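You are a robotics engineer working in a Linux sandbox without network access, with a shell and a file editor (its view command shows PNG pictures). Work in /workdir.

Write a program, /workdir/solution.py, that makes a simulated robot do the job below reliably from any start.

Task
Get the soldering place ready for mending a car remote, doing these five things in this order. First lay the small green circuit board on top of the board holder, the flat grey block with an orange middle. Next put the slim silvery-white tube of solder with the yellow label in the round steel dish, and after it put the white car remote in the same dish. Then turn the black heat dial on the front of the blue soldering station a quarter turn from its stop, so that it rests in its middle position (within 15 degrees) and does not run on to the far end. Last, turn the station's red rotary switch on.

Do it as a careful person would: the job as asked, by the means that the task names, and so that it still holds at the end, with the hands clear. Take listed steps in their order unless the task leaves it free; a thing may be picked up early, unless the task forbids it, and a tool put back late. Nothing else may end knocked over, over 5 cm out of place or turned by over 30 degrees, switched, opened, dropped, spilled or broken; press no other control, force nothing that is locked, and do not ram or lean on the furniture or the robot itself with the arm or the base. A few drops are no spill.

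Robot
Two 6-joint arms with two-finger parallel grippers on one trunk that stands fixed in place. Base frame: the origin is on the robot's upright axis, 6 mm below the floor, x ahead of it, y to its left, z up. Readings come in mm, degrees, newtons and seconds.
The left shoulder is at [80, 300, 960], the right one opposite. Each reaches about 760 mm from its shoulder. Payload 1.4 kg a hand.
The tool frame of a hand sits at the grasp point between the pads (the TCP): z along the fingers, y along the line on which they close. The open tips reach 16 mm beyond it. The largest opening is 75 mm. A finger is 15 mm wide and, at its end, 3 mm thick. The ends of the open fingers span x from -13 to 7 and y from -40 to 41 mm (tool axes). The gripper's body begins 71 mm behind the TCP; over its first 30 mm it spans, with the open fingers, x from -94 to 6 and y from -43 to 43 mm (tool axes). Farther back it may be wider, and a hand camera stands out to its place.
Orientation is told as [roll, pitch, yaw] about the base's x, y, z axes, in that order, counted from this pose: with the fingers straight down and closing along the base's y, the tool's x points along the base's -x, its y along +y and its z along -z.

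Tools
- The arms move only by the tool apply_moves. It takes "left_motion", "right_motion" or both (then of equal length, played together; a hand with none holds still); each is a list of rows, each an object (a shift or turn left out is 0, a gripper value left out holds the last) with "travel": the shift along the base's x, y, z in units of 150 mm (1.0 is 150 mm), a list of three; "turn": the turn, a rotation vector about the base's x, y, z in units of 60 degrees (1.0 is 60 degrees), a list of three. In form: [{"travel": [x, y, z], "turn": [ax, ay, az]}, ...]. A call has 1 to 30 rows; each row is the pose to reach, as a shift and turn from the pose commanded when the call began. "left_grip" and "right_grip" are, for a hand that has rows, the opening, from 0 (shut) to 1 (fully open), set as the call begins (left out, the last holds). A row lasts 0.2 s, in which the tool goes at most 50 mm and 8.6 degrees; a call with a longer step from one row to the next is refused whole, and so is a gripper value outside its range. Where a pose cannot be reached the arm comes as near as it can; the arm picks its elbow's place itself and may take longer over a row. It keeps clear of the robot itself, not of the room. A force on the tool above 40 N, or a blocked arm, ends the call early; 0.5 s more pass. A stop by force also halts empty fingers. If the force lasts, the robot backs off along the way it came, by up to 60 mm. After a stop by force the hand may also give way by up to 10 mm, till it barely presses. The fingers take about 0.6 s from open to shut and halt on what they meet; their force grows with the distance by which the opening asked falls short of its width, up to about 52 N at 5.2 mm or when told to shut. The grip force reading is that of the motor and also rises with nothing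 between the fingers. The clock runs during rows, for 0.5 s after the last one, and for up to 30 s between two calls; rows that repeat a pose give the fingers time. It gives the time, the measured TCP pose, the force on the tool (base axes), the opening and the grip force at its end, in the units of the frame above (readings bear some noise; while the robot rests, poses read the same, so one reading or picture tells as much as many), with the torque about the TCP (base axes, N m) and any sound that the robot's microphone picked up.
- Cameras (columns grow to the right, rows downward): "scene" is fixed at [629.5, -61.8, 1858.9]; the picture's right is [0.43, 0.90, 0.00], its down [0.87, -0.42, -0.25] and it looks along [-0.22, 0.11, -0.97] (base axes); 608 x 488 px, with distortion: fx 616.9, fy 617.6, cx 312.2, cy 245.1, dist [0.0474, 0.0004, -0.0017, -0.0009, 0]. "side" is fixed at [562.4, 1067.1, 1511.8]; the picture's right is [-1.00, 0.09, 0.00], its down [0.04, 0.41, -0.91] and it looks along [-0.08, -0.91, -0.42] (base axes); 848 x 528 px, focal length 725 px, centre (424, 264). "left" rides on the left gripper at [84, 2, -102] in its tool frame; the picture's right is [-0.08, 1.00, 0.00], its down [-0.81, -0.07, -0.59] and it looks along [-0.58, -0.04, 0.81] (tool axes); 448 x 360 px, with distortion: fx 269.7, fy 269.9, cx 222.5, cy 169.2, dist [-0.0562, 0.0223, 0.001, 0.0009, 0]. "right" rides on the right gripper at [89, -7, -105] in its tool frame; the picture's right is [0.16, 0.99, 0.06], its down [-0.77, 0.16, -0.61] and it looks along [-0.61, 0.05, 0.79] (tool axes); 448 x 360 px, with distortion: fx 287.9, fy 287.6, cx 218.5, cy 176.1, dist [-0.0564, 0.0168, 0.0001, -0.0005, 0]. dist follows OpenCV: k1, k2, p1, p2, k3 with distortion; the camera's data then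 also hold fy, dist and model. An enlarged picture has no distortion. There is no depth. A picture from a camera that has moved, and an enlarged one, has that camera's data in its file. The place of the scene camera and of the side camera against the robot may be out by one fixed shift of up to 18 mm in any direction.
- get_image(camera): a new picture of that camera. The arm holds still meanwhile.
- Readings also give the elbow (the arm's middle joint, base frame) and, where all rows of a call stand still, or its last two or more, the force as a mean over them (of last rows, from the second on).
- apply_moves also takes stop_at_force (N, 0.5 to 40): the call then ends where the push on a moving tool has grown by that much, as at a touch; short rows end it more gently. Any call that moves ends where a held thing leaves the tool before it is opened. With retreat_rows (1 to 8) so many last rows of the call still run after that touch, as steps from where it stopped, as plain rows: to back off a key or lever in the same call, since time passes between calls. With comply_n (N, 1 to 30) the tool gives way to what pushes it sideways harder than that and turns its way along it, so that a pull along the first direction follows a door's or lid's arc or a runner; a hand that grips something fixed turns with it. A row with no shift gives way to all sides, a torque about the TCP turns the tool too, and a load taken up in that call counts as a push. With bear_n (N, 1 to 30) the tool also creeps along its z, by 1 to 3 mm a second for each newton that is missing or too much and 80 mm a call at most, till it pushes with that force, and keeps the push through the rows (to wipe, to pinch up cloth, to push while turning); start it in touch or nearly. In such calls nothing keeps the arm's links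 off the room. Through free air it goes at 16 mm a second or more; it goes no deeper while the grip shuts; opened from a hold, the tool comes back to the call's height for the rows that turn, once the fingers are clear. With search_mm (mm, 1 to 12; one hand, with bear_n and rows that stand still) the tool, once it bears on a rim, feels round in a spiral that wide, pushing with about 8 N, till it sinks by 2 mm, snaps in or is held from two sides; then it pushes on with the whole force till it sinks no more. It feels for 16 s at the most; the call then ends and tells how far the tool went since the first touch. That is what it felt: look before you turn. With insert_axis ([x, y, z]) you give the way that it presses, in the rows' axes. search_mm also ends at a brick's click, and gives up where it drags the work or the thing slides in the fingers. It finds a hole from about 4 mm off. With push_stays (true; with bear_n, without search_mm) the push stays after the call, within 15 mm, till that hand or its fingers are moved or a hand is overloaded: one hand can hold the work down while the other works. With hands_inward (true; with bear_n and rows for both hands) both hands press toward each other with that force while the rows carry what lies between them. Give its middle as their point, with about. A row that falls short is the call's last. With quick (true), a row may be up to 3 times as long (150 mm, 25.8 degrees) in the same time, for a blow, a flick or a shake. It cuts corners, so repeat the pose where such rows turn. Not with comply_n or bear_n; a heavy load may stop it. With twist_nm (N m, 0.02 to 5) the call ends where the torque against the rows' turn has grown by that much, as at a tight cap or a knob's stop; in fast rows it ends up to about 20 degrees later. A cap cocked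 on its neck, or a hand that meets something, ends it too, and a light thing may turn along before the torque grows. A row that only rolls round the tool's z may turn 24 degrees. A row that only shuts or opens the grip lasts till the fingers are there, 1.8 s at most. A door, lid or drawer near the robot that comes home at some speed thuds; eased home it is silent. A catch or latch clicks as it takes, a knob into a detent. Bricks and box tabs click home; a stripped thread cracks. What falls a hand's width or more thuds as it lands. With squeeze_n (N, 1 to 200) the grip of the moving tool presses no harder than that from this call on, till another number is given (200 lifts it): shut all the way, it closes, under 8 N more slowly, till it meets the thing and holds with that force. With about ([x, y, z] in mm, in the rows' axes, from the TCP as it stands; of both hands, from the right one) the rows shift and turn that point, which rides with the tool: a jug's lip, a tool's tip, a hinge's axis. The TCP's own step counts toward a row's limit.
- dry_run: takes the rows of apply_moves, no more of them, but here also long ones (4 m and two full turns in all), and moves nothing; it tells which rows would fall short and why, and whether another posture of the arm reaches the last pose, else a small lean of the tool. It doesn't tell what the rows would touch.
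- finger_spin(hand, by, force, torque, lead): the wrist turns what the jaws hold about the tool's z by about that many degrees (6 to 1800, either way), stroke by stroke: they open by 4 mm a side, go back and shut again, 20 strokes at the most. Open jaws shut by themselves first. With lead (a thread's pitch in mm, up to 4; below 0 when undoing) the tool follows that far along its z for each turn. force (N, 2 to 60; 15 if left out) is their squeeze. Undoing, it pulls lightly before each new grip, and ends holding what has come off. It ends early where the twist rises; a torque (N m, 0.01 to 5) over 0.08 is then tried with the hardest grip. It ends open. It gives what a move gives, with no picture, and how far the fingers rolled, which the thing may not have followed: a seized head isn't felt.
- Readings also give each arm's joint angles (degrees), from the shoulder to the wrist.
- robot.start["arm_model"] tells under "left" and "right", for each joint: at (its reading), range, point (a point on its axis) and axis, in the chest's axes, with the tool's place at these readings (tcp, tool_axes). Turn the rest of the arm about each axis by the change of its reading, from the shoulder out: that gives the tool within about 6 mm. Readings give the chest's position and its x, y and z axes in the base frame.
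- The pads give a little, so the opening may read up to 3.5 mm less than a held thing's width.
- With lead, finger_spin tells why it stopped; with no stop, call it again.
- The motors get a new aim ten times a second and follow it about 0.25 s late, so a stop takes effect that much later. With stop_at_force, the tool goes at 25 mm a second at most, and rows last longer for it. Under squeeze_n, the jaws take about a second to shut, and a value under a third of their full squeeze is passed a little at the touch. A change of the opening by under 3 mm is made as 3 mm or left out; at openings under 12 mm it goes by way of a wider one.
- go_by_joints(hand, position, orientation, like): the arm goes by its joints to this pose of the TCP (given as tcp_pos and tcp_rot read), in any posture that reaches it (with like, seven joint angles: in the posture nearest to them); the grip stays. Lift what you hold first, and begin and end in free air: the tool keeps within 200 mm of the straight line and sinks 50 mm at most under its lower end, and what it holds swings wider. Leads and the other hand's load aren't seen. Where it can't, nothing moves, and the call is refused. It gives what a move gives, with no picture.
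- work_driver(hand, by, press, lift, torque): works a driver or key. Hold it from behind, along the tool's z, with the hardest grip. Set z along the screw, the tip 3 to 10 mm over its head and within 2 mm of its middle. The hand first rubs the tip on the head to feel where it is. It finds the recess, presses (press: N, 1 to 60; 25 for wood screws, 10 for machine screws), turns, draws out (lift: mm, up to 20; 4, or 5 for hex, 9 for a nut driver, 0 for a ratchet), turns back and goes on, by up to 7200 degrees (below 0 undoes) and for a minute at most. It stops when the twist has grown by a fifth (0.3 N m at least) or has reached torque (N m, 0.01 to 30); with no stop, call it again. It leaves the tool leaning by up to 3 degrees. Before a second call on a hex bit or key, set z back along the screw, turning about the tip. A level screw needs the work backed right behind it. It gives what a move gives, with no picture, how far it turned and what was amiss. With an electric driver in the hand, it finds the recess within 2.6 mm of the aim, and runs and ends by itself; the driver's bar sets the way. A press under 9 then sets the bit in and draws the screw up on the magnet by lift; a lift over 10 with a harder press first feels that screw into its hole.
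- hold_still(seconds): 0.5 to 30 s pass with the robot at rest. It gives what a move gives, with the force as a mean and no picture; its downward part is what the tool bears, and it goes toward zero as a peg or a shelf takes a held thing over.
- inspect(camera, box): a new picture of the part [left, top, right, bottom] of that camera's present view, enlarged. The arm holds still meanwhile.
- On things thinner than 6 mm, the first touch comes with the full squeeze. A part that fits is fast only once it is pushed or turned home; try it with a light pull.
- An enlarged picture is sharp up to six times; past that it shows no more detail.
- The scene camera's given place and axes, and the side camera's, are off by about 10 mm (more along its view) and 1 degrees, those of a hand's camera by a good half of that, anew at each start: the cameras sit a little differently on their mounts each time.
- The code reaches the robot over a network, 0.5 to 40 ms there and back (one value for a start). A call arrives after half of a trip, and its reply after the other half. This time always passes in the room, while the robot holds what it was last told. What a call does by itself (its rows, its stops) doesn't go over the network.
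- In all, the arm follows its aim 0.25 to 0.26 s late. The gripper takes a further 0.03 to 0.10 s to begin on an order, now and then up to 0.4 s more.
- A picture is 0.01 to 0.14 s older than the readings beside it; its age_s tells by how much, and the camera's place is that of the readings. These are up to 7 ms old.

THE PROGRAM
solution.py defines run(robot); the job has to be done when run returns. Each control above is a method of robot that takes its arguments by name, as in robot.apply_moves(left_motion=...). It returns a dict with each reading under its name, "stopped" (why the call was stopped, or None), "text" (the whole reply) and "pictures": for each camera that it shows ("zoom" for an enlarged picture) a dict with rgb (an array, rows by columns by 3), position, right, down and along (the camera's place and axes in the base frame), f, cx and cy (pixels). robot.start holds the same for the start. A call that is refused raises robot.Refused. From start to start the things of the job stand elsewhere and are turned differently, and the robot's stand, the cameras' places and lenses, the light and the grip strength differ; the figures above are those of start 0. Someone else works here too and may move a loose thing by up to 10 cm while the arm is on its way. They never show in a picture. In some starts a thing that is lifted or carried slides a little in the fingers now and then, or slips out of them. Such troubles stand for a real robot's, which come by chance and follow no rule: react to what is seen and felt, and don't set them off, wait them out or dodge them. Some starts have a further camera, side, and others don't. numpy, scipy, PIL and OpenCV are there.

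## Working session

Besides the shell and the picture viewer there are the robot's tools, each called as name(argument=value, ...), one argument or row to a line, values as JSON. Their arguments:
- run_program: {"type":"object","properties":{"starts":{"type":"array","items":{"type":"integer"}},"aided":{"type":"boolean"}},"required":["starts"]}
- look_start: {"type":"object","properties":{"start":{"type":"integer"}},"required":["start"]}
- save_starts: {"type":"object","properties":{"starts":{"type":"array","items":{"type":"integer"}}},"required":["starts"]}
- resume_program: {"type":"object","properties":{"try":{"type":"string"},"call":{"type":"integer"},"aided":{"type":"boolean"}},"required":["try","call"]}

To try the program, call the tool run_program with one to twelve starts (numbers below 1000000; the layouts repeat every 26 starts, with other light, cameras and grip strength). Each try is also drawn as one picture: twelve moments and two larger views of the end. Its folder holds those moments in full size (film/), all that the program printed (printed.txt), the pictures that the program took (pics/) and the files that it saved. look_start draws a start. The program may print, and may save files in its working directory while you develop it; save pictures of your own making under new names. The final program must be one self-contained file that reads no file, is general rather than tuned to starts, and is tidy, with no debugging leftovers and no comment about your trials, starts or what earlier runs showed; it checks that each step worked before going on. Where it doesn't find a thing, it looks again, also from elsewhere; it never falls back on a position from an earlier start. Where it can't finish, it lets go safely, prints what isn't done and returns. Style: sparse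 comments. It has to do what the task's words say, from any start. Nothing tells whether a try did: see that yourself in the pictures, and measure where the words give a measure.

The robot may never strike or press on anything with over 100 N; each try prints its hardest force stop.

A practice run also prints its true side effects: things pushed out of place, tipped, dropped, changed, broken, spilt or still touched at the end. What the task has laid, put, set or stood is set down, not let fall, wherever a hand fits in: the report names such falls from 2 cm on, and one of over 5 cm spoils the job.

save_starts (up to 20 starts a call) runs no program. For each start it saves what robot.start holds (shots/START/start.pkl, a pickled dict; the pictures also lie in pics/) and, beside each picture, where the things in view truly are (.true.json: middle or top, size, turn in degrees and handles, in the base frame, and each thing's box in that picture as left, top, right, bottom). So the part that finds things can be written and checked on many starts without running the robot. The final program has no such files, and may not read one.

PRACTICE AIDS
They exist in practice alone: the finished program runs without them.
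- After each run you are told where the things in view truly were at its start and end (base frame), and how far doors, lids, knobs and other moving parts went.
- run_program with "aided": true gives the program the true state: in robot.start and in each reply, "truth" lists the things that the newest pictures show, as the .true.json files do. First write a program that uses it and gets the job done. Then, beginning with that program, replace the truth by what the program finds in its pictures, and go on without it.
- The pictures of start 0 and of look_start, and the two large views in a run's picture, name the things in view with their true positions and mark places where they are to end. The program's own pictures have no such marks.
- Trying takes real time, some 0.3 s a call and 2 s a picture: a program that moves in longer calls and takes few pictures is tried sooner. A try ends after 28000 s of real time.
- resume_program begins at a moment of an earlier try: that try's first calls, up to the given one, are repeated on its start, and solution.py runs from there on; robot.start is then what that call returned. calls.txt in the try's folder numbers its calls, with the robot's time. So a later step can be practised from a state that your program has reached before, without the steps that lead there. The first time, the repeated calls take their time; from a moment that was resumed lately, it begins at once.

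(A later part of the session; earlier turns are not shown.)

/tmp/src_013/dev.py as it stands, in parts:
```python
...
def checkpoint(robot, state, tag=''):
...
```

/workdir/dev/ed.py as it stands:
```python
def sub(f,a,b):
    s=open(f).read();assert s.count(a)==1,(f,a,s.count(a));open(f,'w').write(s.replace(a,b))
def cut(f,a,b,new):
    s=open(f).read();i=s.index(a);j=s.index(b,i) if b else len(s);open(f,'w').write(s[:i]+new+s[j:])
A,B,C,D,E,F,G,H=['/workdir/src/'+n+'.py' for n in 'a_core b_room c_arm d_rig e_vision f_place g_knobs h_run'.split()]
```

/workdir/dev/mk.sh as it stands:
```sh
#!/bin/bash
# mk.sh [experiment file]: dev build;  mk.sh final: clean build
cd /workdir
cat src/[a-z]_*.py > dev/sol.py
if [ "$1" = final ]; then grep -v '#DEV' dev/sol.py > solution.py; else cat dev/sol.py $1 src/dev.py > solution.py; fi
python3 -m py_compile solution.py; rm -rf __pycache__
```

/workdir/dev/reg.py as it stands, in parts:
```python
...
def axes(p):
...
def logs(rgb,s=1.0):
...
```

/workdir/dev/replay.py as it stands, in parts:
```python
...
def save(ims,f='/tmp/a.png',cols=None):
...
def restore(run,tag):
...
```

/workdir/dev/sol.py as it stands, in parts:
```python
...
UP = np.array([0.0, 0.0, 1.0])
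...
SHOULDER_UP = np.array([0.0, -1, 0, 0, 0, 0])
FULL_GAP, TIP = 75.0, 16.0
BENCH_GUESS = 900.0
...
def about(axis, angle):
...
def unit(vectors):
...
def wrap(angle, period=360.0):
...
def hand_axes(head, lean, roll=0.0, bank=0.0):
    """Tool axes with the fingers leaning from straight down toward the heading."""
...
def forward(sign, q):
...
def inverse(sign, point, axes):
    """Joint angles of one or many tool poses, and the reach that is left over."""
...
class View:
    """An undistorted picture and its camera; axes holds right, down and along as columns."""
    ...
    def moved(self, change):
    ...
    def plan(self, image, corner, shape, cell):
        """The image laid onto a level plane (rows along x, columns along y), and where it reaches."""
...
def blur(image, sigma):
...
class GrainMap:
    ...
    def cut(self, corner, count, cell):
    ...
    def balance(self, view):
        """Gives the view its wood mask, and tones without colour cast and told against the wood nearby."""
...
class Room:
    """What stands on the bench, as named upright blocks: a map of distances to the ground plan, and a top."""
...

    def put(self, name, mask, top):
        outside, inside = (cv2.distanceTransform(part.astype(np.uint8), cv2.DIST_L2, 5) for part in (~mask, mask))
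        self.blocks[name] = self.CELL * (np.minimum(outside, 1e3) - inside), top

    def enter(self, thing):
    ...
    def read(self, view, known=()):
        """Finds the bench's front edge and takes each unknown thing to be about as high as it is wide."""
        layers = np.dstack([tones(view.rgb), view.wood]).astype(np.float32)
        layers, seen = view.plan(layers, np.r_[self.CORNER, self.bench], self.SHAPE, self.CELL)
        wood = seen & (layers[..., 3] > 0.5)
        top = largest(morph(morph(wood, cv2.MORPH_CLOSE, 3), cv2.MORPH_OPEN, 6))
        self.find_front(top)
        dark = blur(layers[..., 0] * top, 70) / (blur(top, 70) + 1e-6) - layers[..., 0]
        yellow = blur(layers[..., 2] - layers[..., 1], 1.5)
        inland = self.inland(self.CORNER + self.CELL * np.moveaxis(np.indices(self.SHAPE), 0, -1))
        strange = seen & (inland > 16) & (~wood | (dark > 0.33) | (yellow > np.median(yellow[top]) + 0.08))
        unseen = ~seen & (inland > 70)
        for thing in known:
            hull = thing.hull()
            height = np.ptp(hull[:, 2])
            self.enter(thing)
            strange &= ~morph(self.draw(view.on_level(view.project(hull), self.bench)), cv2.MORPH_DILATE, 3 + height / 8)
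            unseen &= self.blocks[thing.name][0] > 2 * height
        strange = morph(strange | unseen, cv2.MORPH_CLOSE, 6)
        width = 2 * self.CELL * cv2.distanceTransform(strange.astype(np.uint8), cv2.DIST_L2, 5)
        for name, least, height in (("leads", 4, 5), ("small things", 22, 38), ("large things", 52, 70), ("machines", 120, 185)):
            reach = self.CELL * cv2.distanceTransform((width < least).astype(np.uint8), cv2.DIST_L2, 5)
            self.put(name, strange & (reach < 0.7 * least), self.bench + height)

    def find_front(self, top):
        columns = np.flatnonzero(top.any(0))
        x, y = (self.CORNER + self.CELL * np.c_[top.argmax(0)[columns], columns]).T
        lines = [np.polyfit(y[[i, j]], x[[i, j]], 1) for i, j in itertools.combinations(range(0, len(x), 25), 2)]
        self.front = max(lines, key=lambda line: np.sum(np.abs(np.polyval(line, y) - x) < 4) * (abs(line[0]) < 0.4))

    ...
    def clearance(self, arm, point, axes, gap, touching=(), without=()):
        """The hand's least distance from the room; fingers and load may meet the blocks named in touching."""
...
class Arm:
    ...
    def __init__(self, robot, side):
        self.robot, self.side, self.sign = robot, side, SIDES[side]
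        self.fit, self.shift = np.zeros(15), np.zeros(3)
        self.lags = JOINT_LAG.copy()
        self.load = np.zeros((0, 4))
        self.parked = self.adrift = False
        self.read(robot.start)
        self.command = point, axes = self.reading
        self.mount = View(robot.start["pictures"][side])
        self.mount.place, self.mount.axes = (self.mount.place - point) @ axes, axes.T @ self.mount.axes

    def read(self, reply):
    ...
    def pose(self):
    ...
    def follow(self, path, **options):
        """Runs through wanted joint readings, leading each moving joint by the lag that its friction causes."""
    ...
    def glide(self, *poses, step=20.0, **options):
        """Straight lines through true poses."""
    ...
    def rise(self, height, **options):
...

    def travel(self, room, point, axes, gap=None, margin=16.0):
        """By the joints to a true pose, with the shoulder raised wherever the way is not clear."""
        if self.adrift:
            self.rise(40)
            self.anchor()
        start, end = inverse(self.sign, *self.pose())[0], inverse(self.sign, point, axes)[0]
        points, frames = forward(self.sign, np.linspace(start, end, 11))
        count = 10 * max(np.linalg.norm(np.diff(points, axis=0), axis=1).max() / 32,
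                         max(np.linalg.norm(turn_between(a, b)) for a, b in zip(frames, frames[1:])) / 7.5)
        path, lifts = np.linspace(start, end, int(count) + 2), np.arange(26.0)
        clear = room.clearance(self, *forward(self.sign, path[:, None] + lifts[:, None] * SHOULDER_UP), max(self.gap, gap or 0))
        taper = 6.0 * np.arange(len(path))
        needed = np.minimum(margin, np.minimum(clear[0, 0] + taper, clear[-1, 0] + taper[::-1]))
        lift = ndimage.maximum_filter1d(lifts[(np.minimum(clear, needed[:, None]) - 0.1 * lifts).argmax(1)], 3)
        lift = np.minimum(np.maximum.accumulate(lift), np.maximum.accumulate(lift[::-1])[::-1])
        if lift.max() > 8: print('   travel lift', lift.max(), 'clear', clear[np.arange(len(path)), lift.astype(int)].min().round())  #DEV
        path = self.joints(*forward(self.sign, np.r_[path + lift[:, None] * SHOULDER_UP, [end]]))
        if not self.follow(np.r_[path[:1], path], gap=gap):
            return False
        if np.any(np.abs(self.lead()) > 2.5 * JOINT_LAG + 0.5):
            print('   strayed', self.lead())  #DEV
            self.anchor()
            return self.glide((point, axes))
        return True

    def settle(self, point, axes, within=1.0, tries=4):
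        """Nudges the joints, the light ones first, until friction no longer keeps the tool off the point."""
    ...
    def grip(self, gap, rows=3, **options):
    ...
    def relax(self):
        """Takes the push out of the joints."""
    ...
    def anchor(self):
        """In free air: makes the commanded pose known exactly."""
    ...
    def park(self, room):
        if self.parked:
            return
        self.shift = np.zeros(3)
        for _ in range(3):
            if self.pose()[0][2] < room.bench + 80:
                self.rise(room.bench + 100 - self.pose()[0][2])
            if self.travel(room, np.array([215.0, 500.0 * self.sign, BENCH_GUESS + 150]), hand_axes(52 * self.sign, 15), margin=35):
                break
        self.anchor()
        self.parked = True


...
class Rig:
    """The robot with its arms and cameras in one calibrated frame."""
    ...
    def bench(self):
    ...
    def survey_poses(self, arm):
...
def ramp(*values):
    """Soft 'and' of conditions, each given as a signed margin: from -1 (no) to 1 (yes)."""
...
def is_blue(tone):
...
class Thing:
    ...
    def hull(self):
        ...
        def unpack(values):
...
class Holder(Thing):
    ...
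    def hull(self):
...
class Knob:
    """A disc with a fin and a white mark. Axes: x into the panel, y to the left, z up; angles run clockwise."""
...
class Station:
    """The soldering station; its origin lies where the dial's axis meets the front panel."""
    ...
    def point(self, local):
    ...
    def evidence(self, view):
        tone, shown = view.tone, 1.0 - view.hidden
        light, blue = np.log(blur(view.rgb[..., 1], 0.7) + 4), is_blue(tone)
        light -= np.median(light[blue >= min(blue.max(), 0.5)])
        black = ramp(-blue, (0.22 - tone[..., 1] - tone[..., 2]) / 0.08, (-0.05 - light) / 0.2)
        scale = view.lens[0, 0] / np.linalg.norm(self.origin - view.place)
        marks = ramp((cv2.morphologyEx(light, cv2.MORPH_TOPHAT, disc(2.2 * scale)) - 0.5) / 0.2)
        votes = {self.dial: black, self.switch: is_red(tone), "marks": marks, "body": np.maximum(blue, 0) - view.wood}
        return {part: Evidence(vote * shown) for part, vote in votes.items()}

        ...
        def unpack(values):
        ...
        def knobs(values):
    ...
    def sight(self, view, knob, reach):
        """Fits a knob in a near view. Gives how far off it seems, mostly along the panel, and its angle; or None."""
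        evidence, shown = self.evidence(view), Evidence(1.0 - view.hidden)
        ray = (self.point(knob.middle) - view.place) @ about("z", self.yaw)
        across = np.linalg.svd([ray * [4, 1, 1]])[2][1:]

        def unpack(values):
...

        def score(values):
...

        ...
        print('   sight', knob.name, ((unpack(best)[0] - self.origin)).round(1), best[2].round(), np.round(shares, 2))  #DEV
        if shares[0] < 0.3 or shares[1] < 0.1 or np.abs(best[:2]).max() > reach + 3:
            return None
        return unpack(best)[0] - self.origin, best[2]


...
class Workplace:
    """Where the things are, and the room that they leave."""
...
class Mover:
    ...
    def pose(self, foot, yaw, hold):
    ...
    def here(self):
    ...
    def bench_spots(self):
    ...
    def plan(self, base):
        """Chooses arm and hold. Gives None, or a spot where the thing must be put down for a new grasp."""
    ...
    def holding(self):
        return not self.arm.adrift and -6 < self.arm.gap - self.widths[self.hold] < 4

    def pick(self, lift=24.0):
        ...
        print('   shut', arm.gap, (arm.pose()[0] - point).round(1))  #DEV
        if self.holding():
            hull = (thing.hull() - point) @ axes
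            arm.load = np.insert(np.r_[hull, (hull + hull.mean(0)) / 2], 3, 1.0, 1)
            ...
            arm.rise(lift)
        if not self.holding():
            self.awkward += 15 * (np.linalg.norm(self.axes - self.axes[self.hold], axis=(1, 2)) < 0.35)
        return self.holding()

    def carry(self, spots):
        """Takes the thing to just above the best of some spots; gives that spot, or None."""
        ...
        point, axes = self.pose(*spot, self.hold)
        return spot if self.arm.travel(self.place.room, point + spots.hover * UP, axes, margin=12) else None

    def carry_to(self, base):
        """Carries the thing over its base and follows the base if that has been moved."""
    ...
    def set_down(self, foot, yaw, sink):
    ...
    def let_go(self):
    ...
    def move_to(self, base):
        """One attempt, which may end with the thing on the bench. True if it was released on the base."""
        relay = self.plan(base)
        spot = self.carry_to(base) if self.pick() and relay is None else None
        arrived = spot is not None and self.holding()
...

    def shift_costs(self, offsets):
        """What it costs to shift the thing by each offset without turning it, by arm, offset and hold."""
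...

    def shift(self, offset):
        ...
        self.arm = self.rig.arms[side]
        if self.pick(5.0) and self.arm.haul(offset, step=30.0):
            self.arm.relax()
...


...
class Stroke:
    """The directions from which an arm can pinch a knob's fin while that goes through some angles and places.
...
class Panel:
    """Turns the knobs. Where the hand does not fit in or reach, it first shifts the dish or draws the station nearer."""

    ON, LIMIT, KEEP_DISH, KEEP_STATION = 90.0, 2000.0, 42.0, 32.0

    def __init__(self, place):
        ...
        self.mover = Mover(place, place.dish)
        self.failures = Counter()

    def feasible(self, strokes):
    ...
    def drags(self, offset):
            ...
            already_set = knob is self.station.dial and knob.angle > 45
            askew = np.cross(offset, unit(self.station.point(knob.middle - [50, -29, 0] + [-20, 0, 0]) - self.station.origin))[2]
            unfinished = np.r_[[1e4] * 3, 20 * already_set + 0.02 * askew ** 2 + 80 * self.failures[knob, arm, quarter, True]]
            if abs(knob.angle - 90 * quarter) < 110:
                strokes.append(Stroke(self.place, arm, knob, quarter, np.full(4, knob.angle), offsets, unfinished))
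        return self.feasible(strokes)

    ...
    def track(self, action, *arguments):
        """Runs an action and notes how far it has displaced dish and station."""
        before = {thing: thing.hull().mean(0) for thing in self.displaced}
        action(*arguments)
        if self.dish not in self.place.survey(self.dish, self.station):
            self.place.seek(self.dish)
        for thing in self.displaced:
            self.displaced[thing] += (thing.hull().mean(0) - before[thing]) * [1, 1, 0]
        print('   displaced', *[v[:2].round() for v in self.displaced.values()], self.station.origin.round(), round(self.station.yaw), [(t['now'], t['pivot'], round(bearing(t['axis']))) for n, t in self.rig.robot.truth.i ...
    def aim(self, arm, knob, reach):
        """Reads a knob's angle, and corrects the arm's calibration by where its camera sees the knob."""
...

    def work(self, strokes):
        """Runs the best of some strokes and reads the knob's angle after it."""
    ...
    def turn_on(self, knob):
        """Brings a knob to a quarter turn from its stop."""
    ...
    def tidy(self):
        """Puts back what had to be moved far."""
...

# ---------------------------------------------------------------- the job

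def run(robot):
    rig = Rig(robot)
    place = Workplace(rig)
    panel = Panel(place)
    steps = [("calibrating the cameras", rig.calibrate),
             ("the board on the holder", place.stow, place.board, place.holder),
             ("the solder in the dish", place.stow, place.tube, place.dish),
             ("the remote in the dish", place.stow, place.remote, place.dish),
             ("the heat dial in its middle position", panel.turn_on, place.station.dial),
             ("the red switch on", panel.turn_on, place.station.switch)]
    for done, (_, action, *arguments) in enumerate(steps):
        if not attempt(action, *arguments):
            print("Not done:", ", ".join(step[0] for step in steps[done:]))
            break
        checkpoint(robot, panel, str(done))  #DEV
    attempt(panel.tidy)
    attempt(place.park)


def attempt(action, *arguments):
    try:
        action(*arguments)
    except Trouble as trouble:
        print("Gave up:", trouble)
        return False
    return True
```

```bash
cd /workdir && python3 - <<'E'
exec(open('dev/ed.py').read())
sub(E,'''        light, blue = np.log(blur(view.rgb[..., 1], 0.7) + 4), is_blue(tone)
        light -= np.median(light[blue >= min(blue.max(), 0.5)])
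        black = ramp(-blue, (0.22 - tone[..., 1] - tone[..., 2]) / 0.08, (-0.05 - light) / 0.2)
''','''        logs, blue = np.log(blur(view.rgb, 0.7) + 4), is_blue(tone)
        logs -= np.median(logs[blue >= min(blue.max(), 0.5)], 0)
        black = ramp(-blue, (0.27 - tone[..., 1] - tone[..., 2]) / 0.08, (-0.15 - logs[..., 2]) / 0.2)
''')
sub(E,'cv2.morphologyEx(light, cv2.MORPH_TOPHAT','cv2.morphologyEx(logs.mean(2), cv2.MORPH_TOPHAT')
E
dev/mk.sh; cd dev; cat > sight2.py <<'E'
import sys,glob
from replay import *
ims=[]
for f in sorted(glob.glob('/workdir/data/sights_*.pkl')):
    if sys.argv[1:] and not any(a in f for a in sys.argv[1:]): continue
    for st,view,k,reach,i in pickle.load(open(f,'rb')):
        if k: continue
        knob=st.knobs[k]
        ray=unit((st.point(knob.middle-[24,0,0])-view.place)@about('z',st.yaw))
        print(f[-7:-4],i,'facing',ray[0].round(2),end=' ')
        r=st.sight(view,knob,reach)
        v=np.diff(st.evidence(view)[knob].sums,axis=1)[:,:-1]
        im=np.hstack([np.clip(view.rgb*1.6,0,255),np.repeat((127+127*v)[...,None],3,2)]).astype(np.uint8)
        im=cv2.resize(im,(380,150),interpolation=cv2.INTER_AREA);cv2.putText(im,f'{f[-7:-4]}:{i}',(2,12),0,.45,(0,255,255));ims.append(im)
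save(ims[::2],cols=4)
E
python3 sight2.py | tr -s ' ' | cut -c1-90
```

```text
104 134 facing 0.6 sight heat dial [ 0.2 -1.3 -0.5] -6.0 [ 0.82 -0.44]
104 139 facing 0.64 sight heat dial [ 0.3 -1. 0.6] -2.0 [0.8 0.97]
104 149 facing 0.7 sight heat dial [0.1 0.2 0.7] -1.0 [0.79 0.96]
104 151 facing 0.72 sight heat dial [ 0.5 2.3 -0.2] -2.0 [0.83 0.86]
104 153 facing 0.67 sight heat dial [-0.1 -0.6 0.1] -8.0 [ 0.87 -0.22]
104 167 facing 0.7 sight heat dial [0.5 2.1 0.6] 5.0 [0.78 0.9 ]
104 178 facing 0.95 sight heat dial [0. 0.9 1.1] 1.0 [0.77 0.97]
104 180 facing 0.99 sight heat dial [-0. 0.5 0.1] 1.0 [0.79 0.89]
104 183 facing 0.99 sight heat dial [-0. 0.3 -0.1] 1.0 [0.84 0.88]
104 193 facing 0.85 sight heat dial [-0.1 -0.9 -1.4] 90.0 [0.76 0.94]
106 144 facing 0.72 sight heat dial [-0.8 -1.3 -3.9] -1.0 [0.79 0.95]
106 146 facing 0.76 sight heat dial [ 0.5 2.4 -0.3] -1.0 [0.81 0.89]
106 149 facing 0.71 sight heat dial [-0.1 -0.7 1. ] 1.0 [0.8 0.99]
106 164 facing 0.73 sight heat dial [0.6 2. 1.7] 6.0 [0.84 0.69]
106 175 facing 0.92 sight heat dial [ 0.1 -1.2 0.4] 2.0 [0.7 0.95]
106 177 facing 0.96 sight heat dial [-0. 1.3 -1.2] 1.0 [0.84 0.86]
106 181 facing 0.96 sight heat dial [-0. 1.1 0.3] 2.0 [0.92 0.69]
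106 191 facing 0.82 sight heat dial [-0.3 -2.1 -2.9] 87.0 [0.79 0.98]
111 165 facing 0.4 sight heat dial [0.7 0.5 2. ] -2.0 [0.8 0.98]
111 167 facing 0.41 sight heat dial [-0.9 -1.7 -0.9] -4.0 [0.81 1.05]
111 171 facing 0.34 sight heat dial [-2.5 -5.4 3.7] -6.0 [0.87 1.03]
111 187 facing 0.41 sight heat dial [ 5. 10.4 0.5] 2.0 [0.69 0.91]
111 200 facing 0.95 sight heat dial [0.1 1.3 1.5] 0.0 [0.77 0.86]
111 202 facing 0.97 sight heat dial [ 0. 0.7 -0.3] -0.0 [0.82 0.79]
111 205 facing 0.96 sight heat dial [ 0. -0. -1.3] 0.0 [0.79 0.56]
111 213 facing 0.85 sight heat dial [-0.3 -3.3 -0.7] 88.0 [0.76 0.93]
111 253 facing 0.72 sight heat dial [ 0.2 -1.3 -0. ] 87.0 [0.69 0.96]
111 255 facing 0.73 sight heat dial [-0.3 1.5 -0.9] 87.0 [0.67 0.83]
111 259 facing 0.68 sight heat dial [ 0.2 -0.7 0.2] 88.0 [0.72 0.83]
111 276 facing 0.74 sight heat dial [ 0.5 -1.1 3.2] 86.0 [0.6 0.77]
114 160 facing 0.61 sight heat dial [0.1 0. 0.9] -3.0 [0.78 0.02]
114 165 facing 0.65 sight heat dial [ 0.2 -0.1 1.1] -1.0 [0.77 0.96]
114 174 facing 0.71 sight heat dial [-0.1 -2.3 0.6] -0.0 [0.7 1.01]
114 176 facing 0.76 sight heat dial [0.1 0.1 0.7] -0.0 [0.79 1.01]
114 179 facing 0.7 sight heat dial [ 0.2 1.8 -0.5] 1.0 [0.81 1.1 ]
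114 194 facing 0.74 sight heat dial [-0.1 1.3 -1.8] 3.0 [0.77 1. ]
114 203 facing 0.95 sight heat dial [-0. 0.6 0.8] 0.0 [0.73 0.98]
114 205 facing 0.99 sight heat dial [-0.2 2.6 1.9] -1.0 [0.71 0.75]
114 210 facing 0.96 sight heat dial [ 0.1 -0.4 0.9] -1.0 [0.66 0.98]
114 218 facing 0.96 sight heat dial [0. 0.4 0.7] -0.0 [0.68 0.98]
114 223 facing 0.89 sight heat dial [-0. 0.7 0.6] -0.0 [0.69 0.98]
114 231 facing 0.71 sight heat dial [-0.6 1.8 -1. ] -1.0 [0.77 0.97]
114 233 facing 0.75 sight heat dial [-0.5 1.9 1. ] 2.0 [0.84 0.4 ]
114 237 facing 0.69 sight heat dial [-0.1 0.3 0.4] 1.0 [0.88 0.37]
114 246 facing 0.97 sight heat dial [ 1.1 -7.9 0.2] 88.0 [0.52 0.92]
114 254 facing 0.95 sight heat dial [-0. 0.1 -0.1] 89.0 [0.54 0.95]
114 259 facing 0.88 sight heat dial [-0. -0.1 -0.3] 90.0 [0.84 0.18]
120 142 facing 0.62 sight heat dial [ 0.5 -1.8 -0.9] -4.0 [0.78 0.62]
120 144 facing 0.65 sight heat dial [-0.7 1.9 -0.2] -1.0 [ 0.82 -0.15]
120 149 facing 0.69 sight heat dial [-0.1 0.5 0.2] -1.0 [0.84 0.89]
120 160 facing 0.67 sight heat dial [ 0.1 -0. 1.1] -5.0 [0.75 1.02]
120 162 facing 0.7 sight heat dial [ 0.2 2.4 -0.6] -1.0 [0.83 0.84]
120 165 facing 0.65 sight heat dial [-0.1 -0.4 -0.2] -8.0 [ 0.85 -0.26]
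120 179 facing 0.69 sight heat dial [-0.1 -1.4 0.4] -5.0 [0.77 1.04]
120 190 facing 0.75 sight heat dial [0. 0.2 0.5] 2.0 [0.83 0.95]
120 192 facing 0.8 sight heat dial [-0.4 1.9 -0.4] 1.0 [0.86 0.89]
120 196 facing 0.76 sight heat dial [-0. 0.1 -0.3] 1.0 [0.9 0.9]
120 204 facing 0.96 sight heat dial [ 0.5 -4. 0.8] 89.0 [0.66 0.88]
```

View /tmp/a.png

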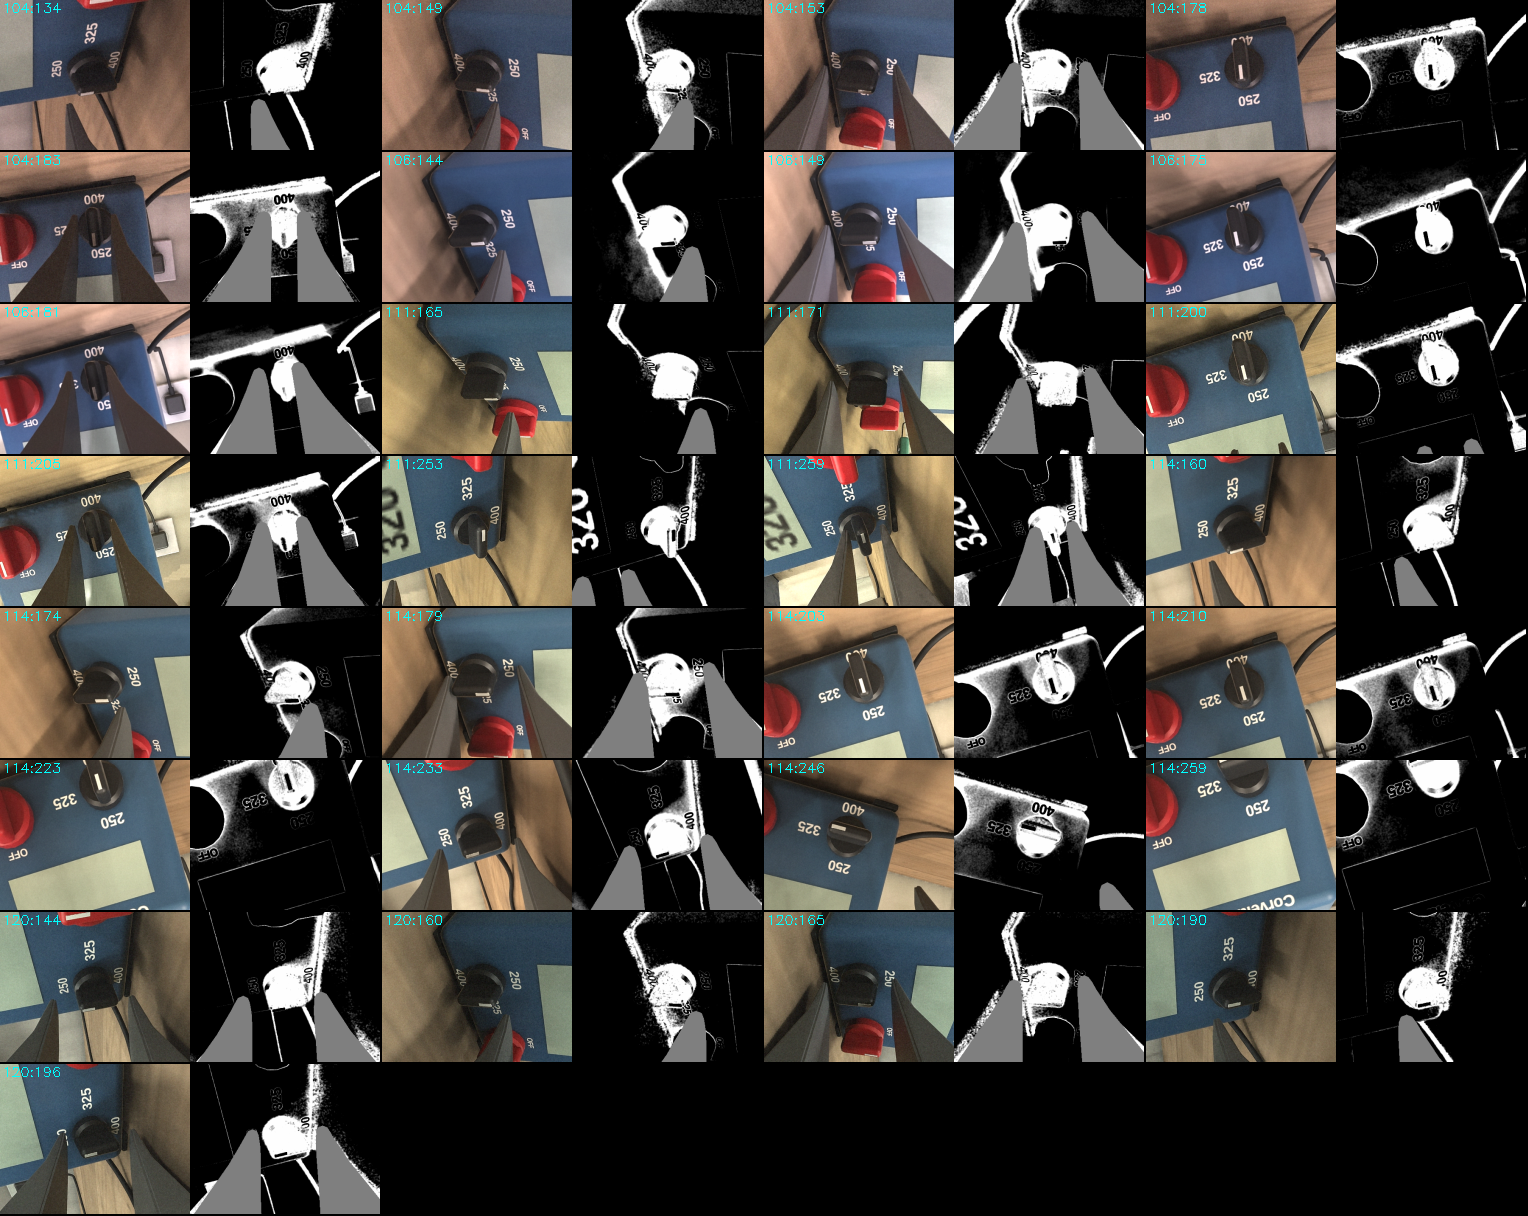

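```bash
cd /workdir && python3 - <<'E'
exec(open('dev/ed.py').read())
sub(B,'''        outside, inside = (cv2.distanceTransform(part.astype(np.uint8), cv2.DIST_L2, 5) for part in (~mask, mask))
        self.blocks[name] = self.CELL * (np.minimum(outside, 1e3) - inside), top
''','''        self.blocks[name] = self.depth(~mask) - self.depth(mask), top
''')
sub(B,'''    def put(self, name, mask, top):''','''    def depth(self, mask):
        return self.CELL * np.minimum(cv2.distanceTransform(mask.astype(np.uint8), cv2.DIST_L2, 5), 1e3)

    def put(self, name, mask, top):''')
cut(B,'''        width = 2 * self.CELL * cv2''','''    def find_front''','''        for name, least, height in (("leads", 4, 5), ("small things", 22, 38), ("large things", 52, 70), ("machines", 120, 185)):
            if name == "machines":  # their polished walls mirror the wood
                strange = self.depth(self.depth(~strange) < 60) > 59
            strange &= self.depth(self.depth(strange) < least / 2) < 0.7 * least
            self.put(name, strange, self.bench + height)

''')
sub(C,'''        self.parked = self.adrift = False
''','''        self.parked, self.adrift, self.caution = False, False, 0.0
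''')
sub(C,'''        start, end = inverse(self.sign, *self.pose())[0], inverse(self.sign, point, axes)[0]
        points, frames''','''        end = inverse(self.sign, point, axes)[0]
        if self.parked and not self.swing(end[0]):
            return False
        start = inverse(self.sign, *self.pose())[0]
        points, frames''')
sub(C,'needed = np.minimum(margin, ','needed = np.minimum(margin + self.caution, ')
sub(C,'''        if not self.follow(np.r_[path[:1], path], gap=gap):
            return False''','''        if not self.follow(np.r_[path[:1], path], gap=gap):
            self.caution += 50.0 * (len(self.load) == 0)
            return False''')
sub(C,'''    def travel(self,''','''    def swing(self, angle):
        """Turns the folded arm about its base, where it is clear of the bench."""
        return self.follow(np.linspace(self.q, np.r_[angle, PARKED[1:]], int(abs(angle - self.q[0]) / 8) + 2)[1:])

    def travel(self,''')
cut(C,'''            if self.travel(room, np.array([215.0''','''                break
        self.anchor()''','''            if self.travel(room, *forward(self.sign, np.r_[self.q[0], PARKED[1:]]), margin=35) and self.swing(PARKED[0]):
''')
sub(A,'''FULL_GAP, TIP''','''PARKED = np.array([-52.0, -7, 95, 76, 90, 0])
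FULL_GAP, TIP''')
cut(E,'''        if shares[0] < 0.3 or shares[1]''','''        return unpack(best)[0] - self.origin, best[2]''','''        angle = best[2] if shares[1] > 0.1 else knob.angle
        if shares[0] < 0.3 or abs(wrap(best[2] - angle, 180)) > 15 or np.abs(best[:2]).max() > 1.25 * reach:
            return None
''')
sub(E,'''        return unpack(best)[0] - self.origin, best[2]''','''        return unpack(best)[0] - self.origin, angle''')
cut(G,'''        for _ in range(3):
            if not arm.glide((point, axes), step=5):''','''    def work(self''','''        for tries_left in range(3, -1, -1):
            if not arm.glide((point, axes), step=5):
                break
            self.aim(arm, knob, 4)
            arm.settle(point, axes, 1.2, 2)
            arm.relax()
            if tries_left and np.linalg.norm(arm.pose()[0] - point) > 5:
                continue
            arm.grip(0, 7, squeeze_n=200 if stroke.ends or stroke.pulls else 35)
            print('   pinched', arm.gap, (arm.pose()[0] - point).round(1))  #DEV
            if arm.adrift or arm.gap < stroke.span + 6.5 or stroke.ends:
                return not arm.adrift and arm.gap > stroke.span - 5
            arm.grip(stroke.opening)
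            point = point - 3 * inward
        return False

''')
cut(G,'''            askew = np.cross(offset''','''            if abs(knob.angle - 90 * quarter) < 110:
                strokes.append(Stroke(self.place, arm, knob, quarter, np.full''','''            lever = self.station.point(knob.middle - [Knob.FRONT, 0, 0]) - self.station.point(Station.BODY.mean(0))
            askew = self.turned + self.SLEW * np.cross(lever, offset)[2]
            unfinished = np.r_[[1e4] * 3, 20 * already_set + 0.3 * askew ** 2 + 80 * self.failures[knob, arm, quarter, True]]
''')
sub(G,'''    ON, LIMIT, KEEP_DISH, KEEP_STATION = 90.0, 2000.0, 42.0, 32.0
''','''    ON, LIMIT, KEEP_DISH, KEEP_STATION, SLEW = 90.0, 2000.0, 42.0, 32.0, 0.003
''')
sub(G,'''        self.failures = Counter()
''','''        self.failures, self.turned = Counter(), 0.0
''')
sub(G,'''        before = {thing: thing.hull().mean(0) for thing in self.displaced}
''','''        before, yaw = {thing: thing.hull().mean(0) for thing in self.displaced}, self.station.yaw
''')
sub(G,'''        for thing in self.displaced:
            self.displaced[thing] +=''','''        self.turned += self.station.yaw - yaw
        for thing in self.displaced:
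            self.displaced[thing] +=''')
E
dev/mk.sh; cat dev/smoke.py; cd dev; python3 - <<'E'
from sol import *
print(forward(1,PARKED), inverse(1,np.array([215.0, 500.0, 1050]), hand_axes(52, 15)))
E
python3 smoke.py 2 2>&1 | head -30
```

```text
from p1 import *
import sol
class Fake:
    Refused=KeyError;truth={}
    def __init__(s,rig): s.P={a.side:a.reading for a in rig.arms};s.g={'left':75,'right':75};s.w=0
    def out(s):
        o={'stopped':None,'text':''}
        for k,(p,A) in s.P.items():
            o[k+'_tcp_pos']=p;o[k+'_tcp_rot']=Rotation.from_matrix(A@TOOL_DOWN).as_euler('xyz',degrees=True);o[k+'_joint angles']=np.insert(inverse(SIDES[k],p,A)[0],2,0);o[k+'_finger_gap']=s.g[k]
        return o
    def apply_moves(s,**kw):
        for k in s.P:
            if k+'_motion' in kw:
                r=kw[k+'_motion'][-1];s.P[k]=s.P[k][0]+150*np.array(r['travel']),turn(60*np.array(r['turn']))@s.P[k][1]
                if k+'_grip' in kw:
                    s.g[k]=75*kw[k+'_grip']
                    if not s.g[k]:
                        L=sys._getframe(3).f_locals;s.g[k]=L['stroke'].span if 'stroke' in L else L['self'].widths[L['self'].hold]
                        if 'stroke' in L and not L['stroke'].way.any(): s.ang[L['self'].station.knobs.index(L['stroke'].knob)]=90
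        return s.out()
    def go_by_joints(s,**kw): return s.out()
for i in map(int,sys.argv[1:]):
    pl=setup(i);rig=pl.rig;F=rig.robot=Fake(rig);F.ang=[0,0]
    for a in rig.arms: a.robot=F;a.lags=a.lags*0
    def survey(*w):
        pl.park();pl.closeups={t:None for t in pl.loose}
        for t in pl.loose+[pl.station]: pl.room.enter(t)
        pl.enter_stowed();return [t for t in pl.loose if t is pl.dish or not pl.in_dish(t.foot)]
    pl.survey=survey;pl.confirm=lambda *a:True;rig.placed_view=rig.hand_view=rig.scene_view=lambda *a:None
    pl.rests_on=lambda t,b:np.linalg.norm((t.foot-b.foot)[:2])<50;pl.station.sight=lambda v,k,r:(np.zeros(3),F.ang[pl.station.knobs.index(k)])
    P=Panel(pl);print('==',i)
    for t,b in((pl.board,pl.holder),(pl.tube,pl.dish),(pl.remote,pl.dish)): pl.stow(t,b)
    for k in pl.station.knobs: P.turn_on(k)
    P.tidy()
(array([ 216.67716108,  500.53762128, 1047.41259984]), array([[-0.59181179, -0.78801075,  0.1696993 ],
       [-0.75748455,  0.61566148,  0.2172052 ],
       [-0.27563736,  0.        , -0.9612617 ]])) (array([-52.22479621,  -6.22889507,  93.62391907,  77.60508626,
        89.9418186 ,  -0.21713654]), np.float64(120.30164726670978))
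== 2
plan circuit board right cost 0.0 z [ 0.  0. -1.] None
   shut 26.0 [ 0.  -0.  -3.5]
   carry cost 0.0
   set down [ 0. -0.  0.] 26.0
plan solder tube right cost 29.0 z [-0.74  0.09 -0.66] None
   shut 16.0 [ 0.  0. -1.]
   carry cost 18.0
   set down [-0.  -0.  -2.1] 16.0
plan car remote left cost 17.0 z [-0.59 -0.08 -0.8 ] None
   shut 34.0 [-0.   0.  -0.5]
   carry cost 9.0
   set down [ 0.  -0.  -1.9] 34.0
   displaced [0. 0.] [0. 0.] [766.  10. 927.] -6 []
room 359.0 [0. 0. 0.] [-30.  -5.  -0.]
   stroke right heat dial ends 161.0 [(-5, 12), (-10, 12), (-10, 12), (-10, 12)]
   pinched 22.0 [-0. -0. -0.]
      haul [-1.  1. 32.] [0. 0. 0.] 22.0
      haul [-13.  -1.  17.] [0. 0. 0.] 22.0
      haul [-26.  -4.   3.] [0. 0. 0.] 22.0
      haul [-30.  -5.   0.] [0. 0. 0.] 22.0
   worked 22.0 [ 0.2 -0.9 -0.1] [ 0.5 -0.1  4.9]
   displaced [0. 0.] [-30.  -5.] [736.   5. 927.] -6 []
room 117.0 [0. 0. 0.] [0. 0. 0.]
   stroke left heat dial ends 97.0 [(10, 21), (5, 18), (0, 16), (-5, 18), (-5, 21), (-5, 24), (-5, 27)]
   pinched 22.0 [ 0.  0. -0.]
   worked 22.0 [ 0.  0. -0.] [ 0. -0. -0.]
   displaced [0. 0.] [-30.  -5.] [736.   5. 927.] -6 []
   displaced [0. 0.] [-30.  -5.] [736.   5. 927.] -6 []
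room 21.0 [0. 0. 0.] [0. 0. 0.]
```

```bash
cd /workdir && python3 - <<'E'
exec(open('dev/ed.py').read())
sub(F,'''        return not self.arm.adrift and -6 < self.arm.gap''','''        return -6 < self.arm.gap''')
sub(F,'''        if self.holding():
            hull =''','''        if self.holding() and not arm.adrift:
            hull =''')
sub(F,'''        if not self.holding():
            self.awkward += 15 * (np.linalg.norm(self.axes - self.axes[self.hold], axis=(1, 2)) < 0.35)
        return self.holding()
''','''        if self.holding() and len(arm.load):
            return True
        self.awkward += 15 * (np.linalg.norm(self.axes - self.axes[self.hold], axis=(1, 2)) < 0.35)
        return False
''')
sub(F,'''        return spot if self.arm.travel(self.place.room, point + spots.hover * UP, axes, margin=12) else None
''','''        for _ in range(2):
            if self.holding() and self.arm.travel(self.place.room, point + spots.hover * UP, axes, margin=12):
                return spot
        return None
''')
cut(F,'''        relay = self.plan(base)
        spot = self.carry_to''','''    def shift_costs''','''        relay, arrived = self.plan(base), False
        if self.pick():
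            spot = self.carry(relay) if relay else self.carry_to(base)
            arrived = bool(spot) and not relay and self.holding()
            spot = spot or self.carry(self.bench_spots()) or self.carry(self.here())
            if spot and self.holding():
                self.set_down(*spot, 0 if arrived and not base.hollow else 2)
            elif self.holding():
                self.arm.rise(self.rig.bench + TIP - self.arm.pose()[0][2], stop_at_force=15)
        self.let_go()
        return arrived

''')
sub(F,'''        if self.pick(5.0) and self.arm.haul''','''        if self.pick(5.0) and not self.arm.adrift and self.arm.haul''')
sub(C,'''self.caution += 50.0 * (len(self.load) == 0)''','''self.caution += 50.0 * (self.gap > 5)''')
open(H,'w').write('''

# ---------------------------------------------------------------- the job

def run(robot):
    def attempt(action, *arguments):
        try:
            action(*arguments)
        except (Trouble, robot.Refused) as trouble:
            print("Gave up:", trouble)
            return False
        return True

    rig = Rig(robot)
    place = Workplace(rig)
    panel = Panel(place)
    steps = [("calibrating the cameras", rig.calibrate),
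             ("the board on the holder", place.stow, place.board, place.holder),
             ("the solder in the dish", place.stow, place.tube, place.dish),
             ("the remote in the dish", place.stow, place.remote, place.dish),
             ("the heat dial in its middle position", panel.turn_on, place.station.dial),
             ("the red switch on", panel.turn_on, place.station.switch),
             ("leaving all in its place", panel.finish)]
    for done, (_, *step) in enumerate(steps):
        if not attempt(*step):
            print("Not done:", ", ".join(name for name, *_ in steps[done:]))
            attempt(panel.tidy)
            break
        checkpoint(robot, panel, str(done))  #DEV
    attempt(place.park)
''')
s=open(G).read()
s+='''
    def finish(self):
        """Tidies up; pushing the station back by a knob must not have turned that."""
        self.tidy()
        for knob in self.station.knobs:
            if knob.angle != self.ON:
                self.turn_on(knob)
                self.tidy()
'''
open(G,'w').write(s)
E
dev/mk.sh; cd dev; python3 smoke.py 7 2>&1 | grep -v 'haul\|shut\|carry\|set down' | cut -c1-120 | tail -22; cat > rm2.py <<'E'
import sys
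from replay import *
ims=[]
for run in sys.argv[1:]:
    p=restore(run,'0'); rig=p.rig; room=Room(rig.bench)
    log=pickle.load(open(f'/workdir/runs/{run}/log.pkl','rb'))
    ov=[View(o['pictures']['zoom'],True).moved(rig.scene_fit) for n,kw,o in log if n=='inspect' and kw['camera']=='scene' and kw['box'][0]==0 and kw['box'][1]==0 and kw['box'][2]>=rig.overview.size[0]-1][0]
    room.read(rig.map.balance(ov))
    im,_=ov.plan(ov.rgb,np.r_[Room.CORNER,room.bench],Room.SHAPE,Room.CELL)
    im=np.clip(im*1.5,0,255).astype(np.uint8)
    for name,c in (('leads',(0,255,0)),('small things',(0,255,255)),('large things',(255,255,0)),('machines',(255,0,0))):
        cs=cv2.findContours((room.blocks[name][0]<0).astype(np.uint8),cv2.RETR_LIST,cv2.CHAIN_APPROX_NONE)[0]
        cv2.drawContours(im,cs,-1,c,1)
    print(run,[[int(room.clearance(a,*p,75)) for p in rig.survey_poses(a)] for a in rig.arms])
    ims.append(im[::-1,::-1][:360])
save(ims,cols=2)
E
python3 rm2.py 020_start123 020_start120 020_start111 020_start106
```

```text
shift steel dish [33. 19.  0.] cost 0.0
   displaced [33. 19.] [0. 0.] [808.  43. 925.] -6 []
room 552.0 [0. 0. 0.] [-98. -17.  -0.]
   stroke left heat dial ends 317.0 [(-15, 13), (-10, 12), (-5, 12), (-5, 12)]
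   pinched 22.0 [-0.  0. -0.]
   worked 22.0 [-0.5  1.9  0.5] [-0.8  1.8 -9.7]
   displaced [33. 19.] [-98. -17.] [710.  26. 925.] -6 []
room 69.0 [0. 0. 0.] [0. 0. 0.]
   stroke left heat dial  61.0 [(-5, 33), (0, 31), (5, 28), (10, 25), (15, 22), (15, 19), (20, 16), (20, 13), (20, 12), 
   pinched 7.3 [-0.  0.  0.]
   worked 7.3 [0. 0. 0.] [-0. -0. -0.]
   displaced [33. 19.] [-98. -17.] [710.  26. 925.] -6 []
   displaced [33. 19.] [-98. -17.] [710.  26. 925.] -6 []
room 8.0 [0. 0. 0.] [0. 0. 0.]
   stroke right red switch  8.0 [(15, 34), (15, 33), (15, 31), (15, 30), (15, 27), (15, 24), (15, 22), (15, 21), (15, 19
   pinched 8.0 [-0. -0. -0.]
   worked 8.0 [ 0. -0. -0.] [-0. -0. -0.]
   displaced [33. 19.] [-98. -17.] [710.  26. 925.] -6 []
   stroke right red switch  22.0 [(10, 13), (10, 13), (10, 15), (10, 13)]
   pinched 8.0 [ 0. -0.  0.]
   worked 8.0 [0. 0. 0.] [ 0.  0. -0.]
   displaced [33. 19.] [0. 0.] [808.  43. 925.] -6 []
020_start123 [[-10, 52, -57, 40, -71, -19], [89, 103, 42, 68, 66, 95]]
020_start120 [[-22, 9, -69, 25, -47, -44], [103, 103, 44, 101, 25, 94]]
020_start111 [[5, 76, -35, 46, -75, 3], [65, 62, 63, 72, 94, 89]]
020_start106 [[-34, 8, -61, -1, -45, -65], [34, -35, 50, 66, 37, 18]]
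```

View /tmp/a.png

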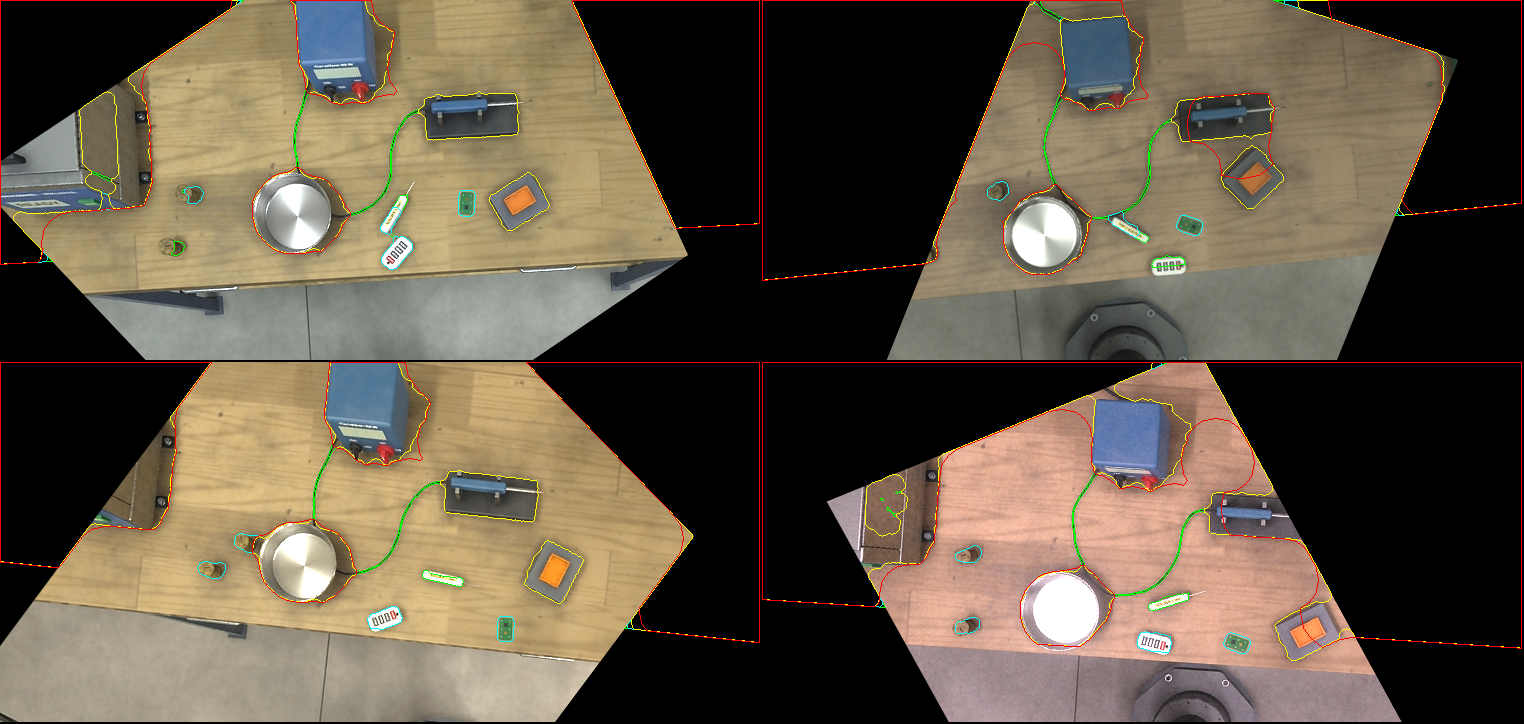

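```bash
cd /workdir && python3 - <<'E'
exec(open('dev/ed.py').read())
sub(B,'''                strange = self.depth(self.depth(~strange) < 60) > 59
''','''                strange |= vacant & (self.depth(self.depth(~strange) < 60) > 59)
''')
sub(B,'''        unseen = ~seen & (inland > 70)
''','''        unseen, vacant = ~seen & (inland > 70), inland > 0
''')
sub(B,'''            unseen &= self.blocks[thing.name][0] > 2 * height
''','''            unseen &= self.blocks[thing.name][0] > 2 * height
            vacant &= self.blocks[thing.name][0] > 100
''')
E
dev/mk.sh; cd dev; python3 smoke.py 3 2>&1 | tail -2 | cut -c1-100
```

```text
   worked 8.0 [0. 0. 0.] [ 0.  0. -0.]
   displaced [33. 19.] [0. 0.] [720. 170. 929.] 5 []
```

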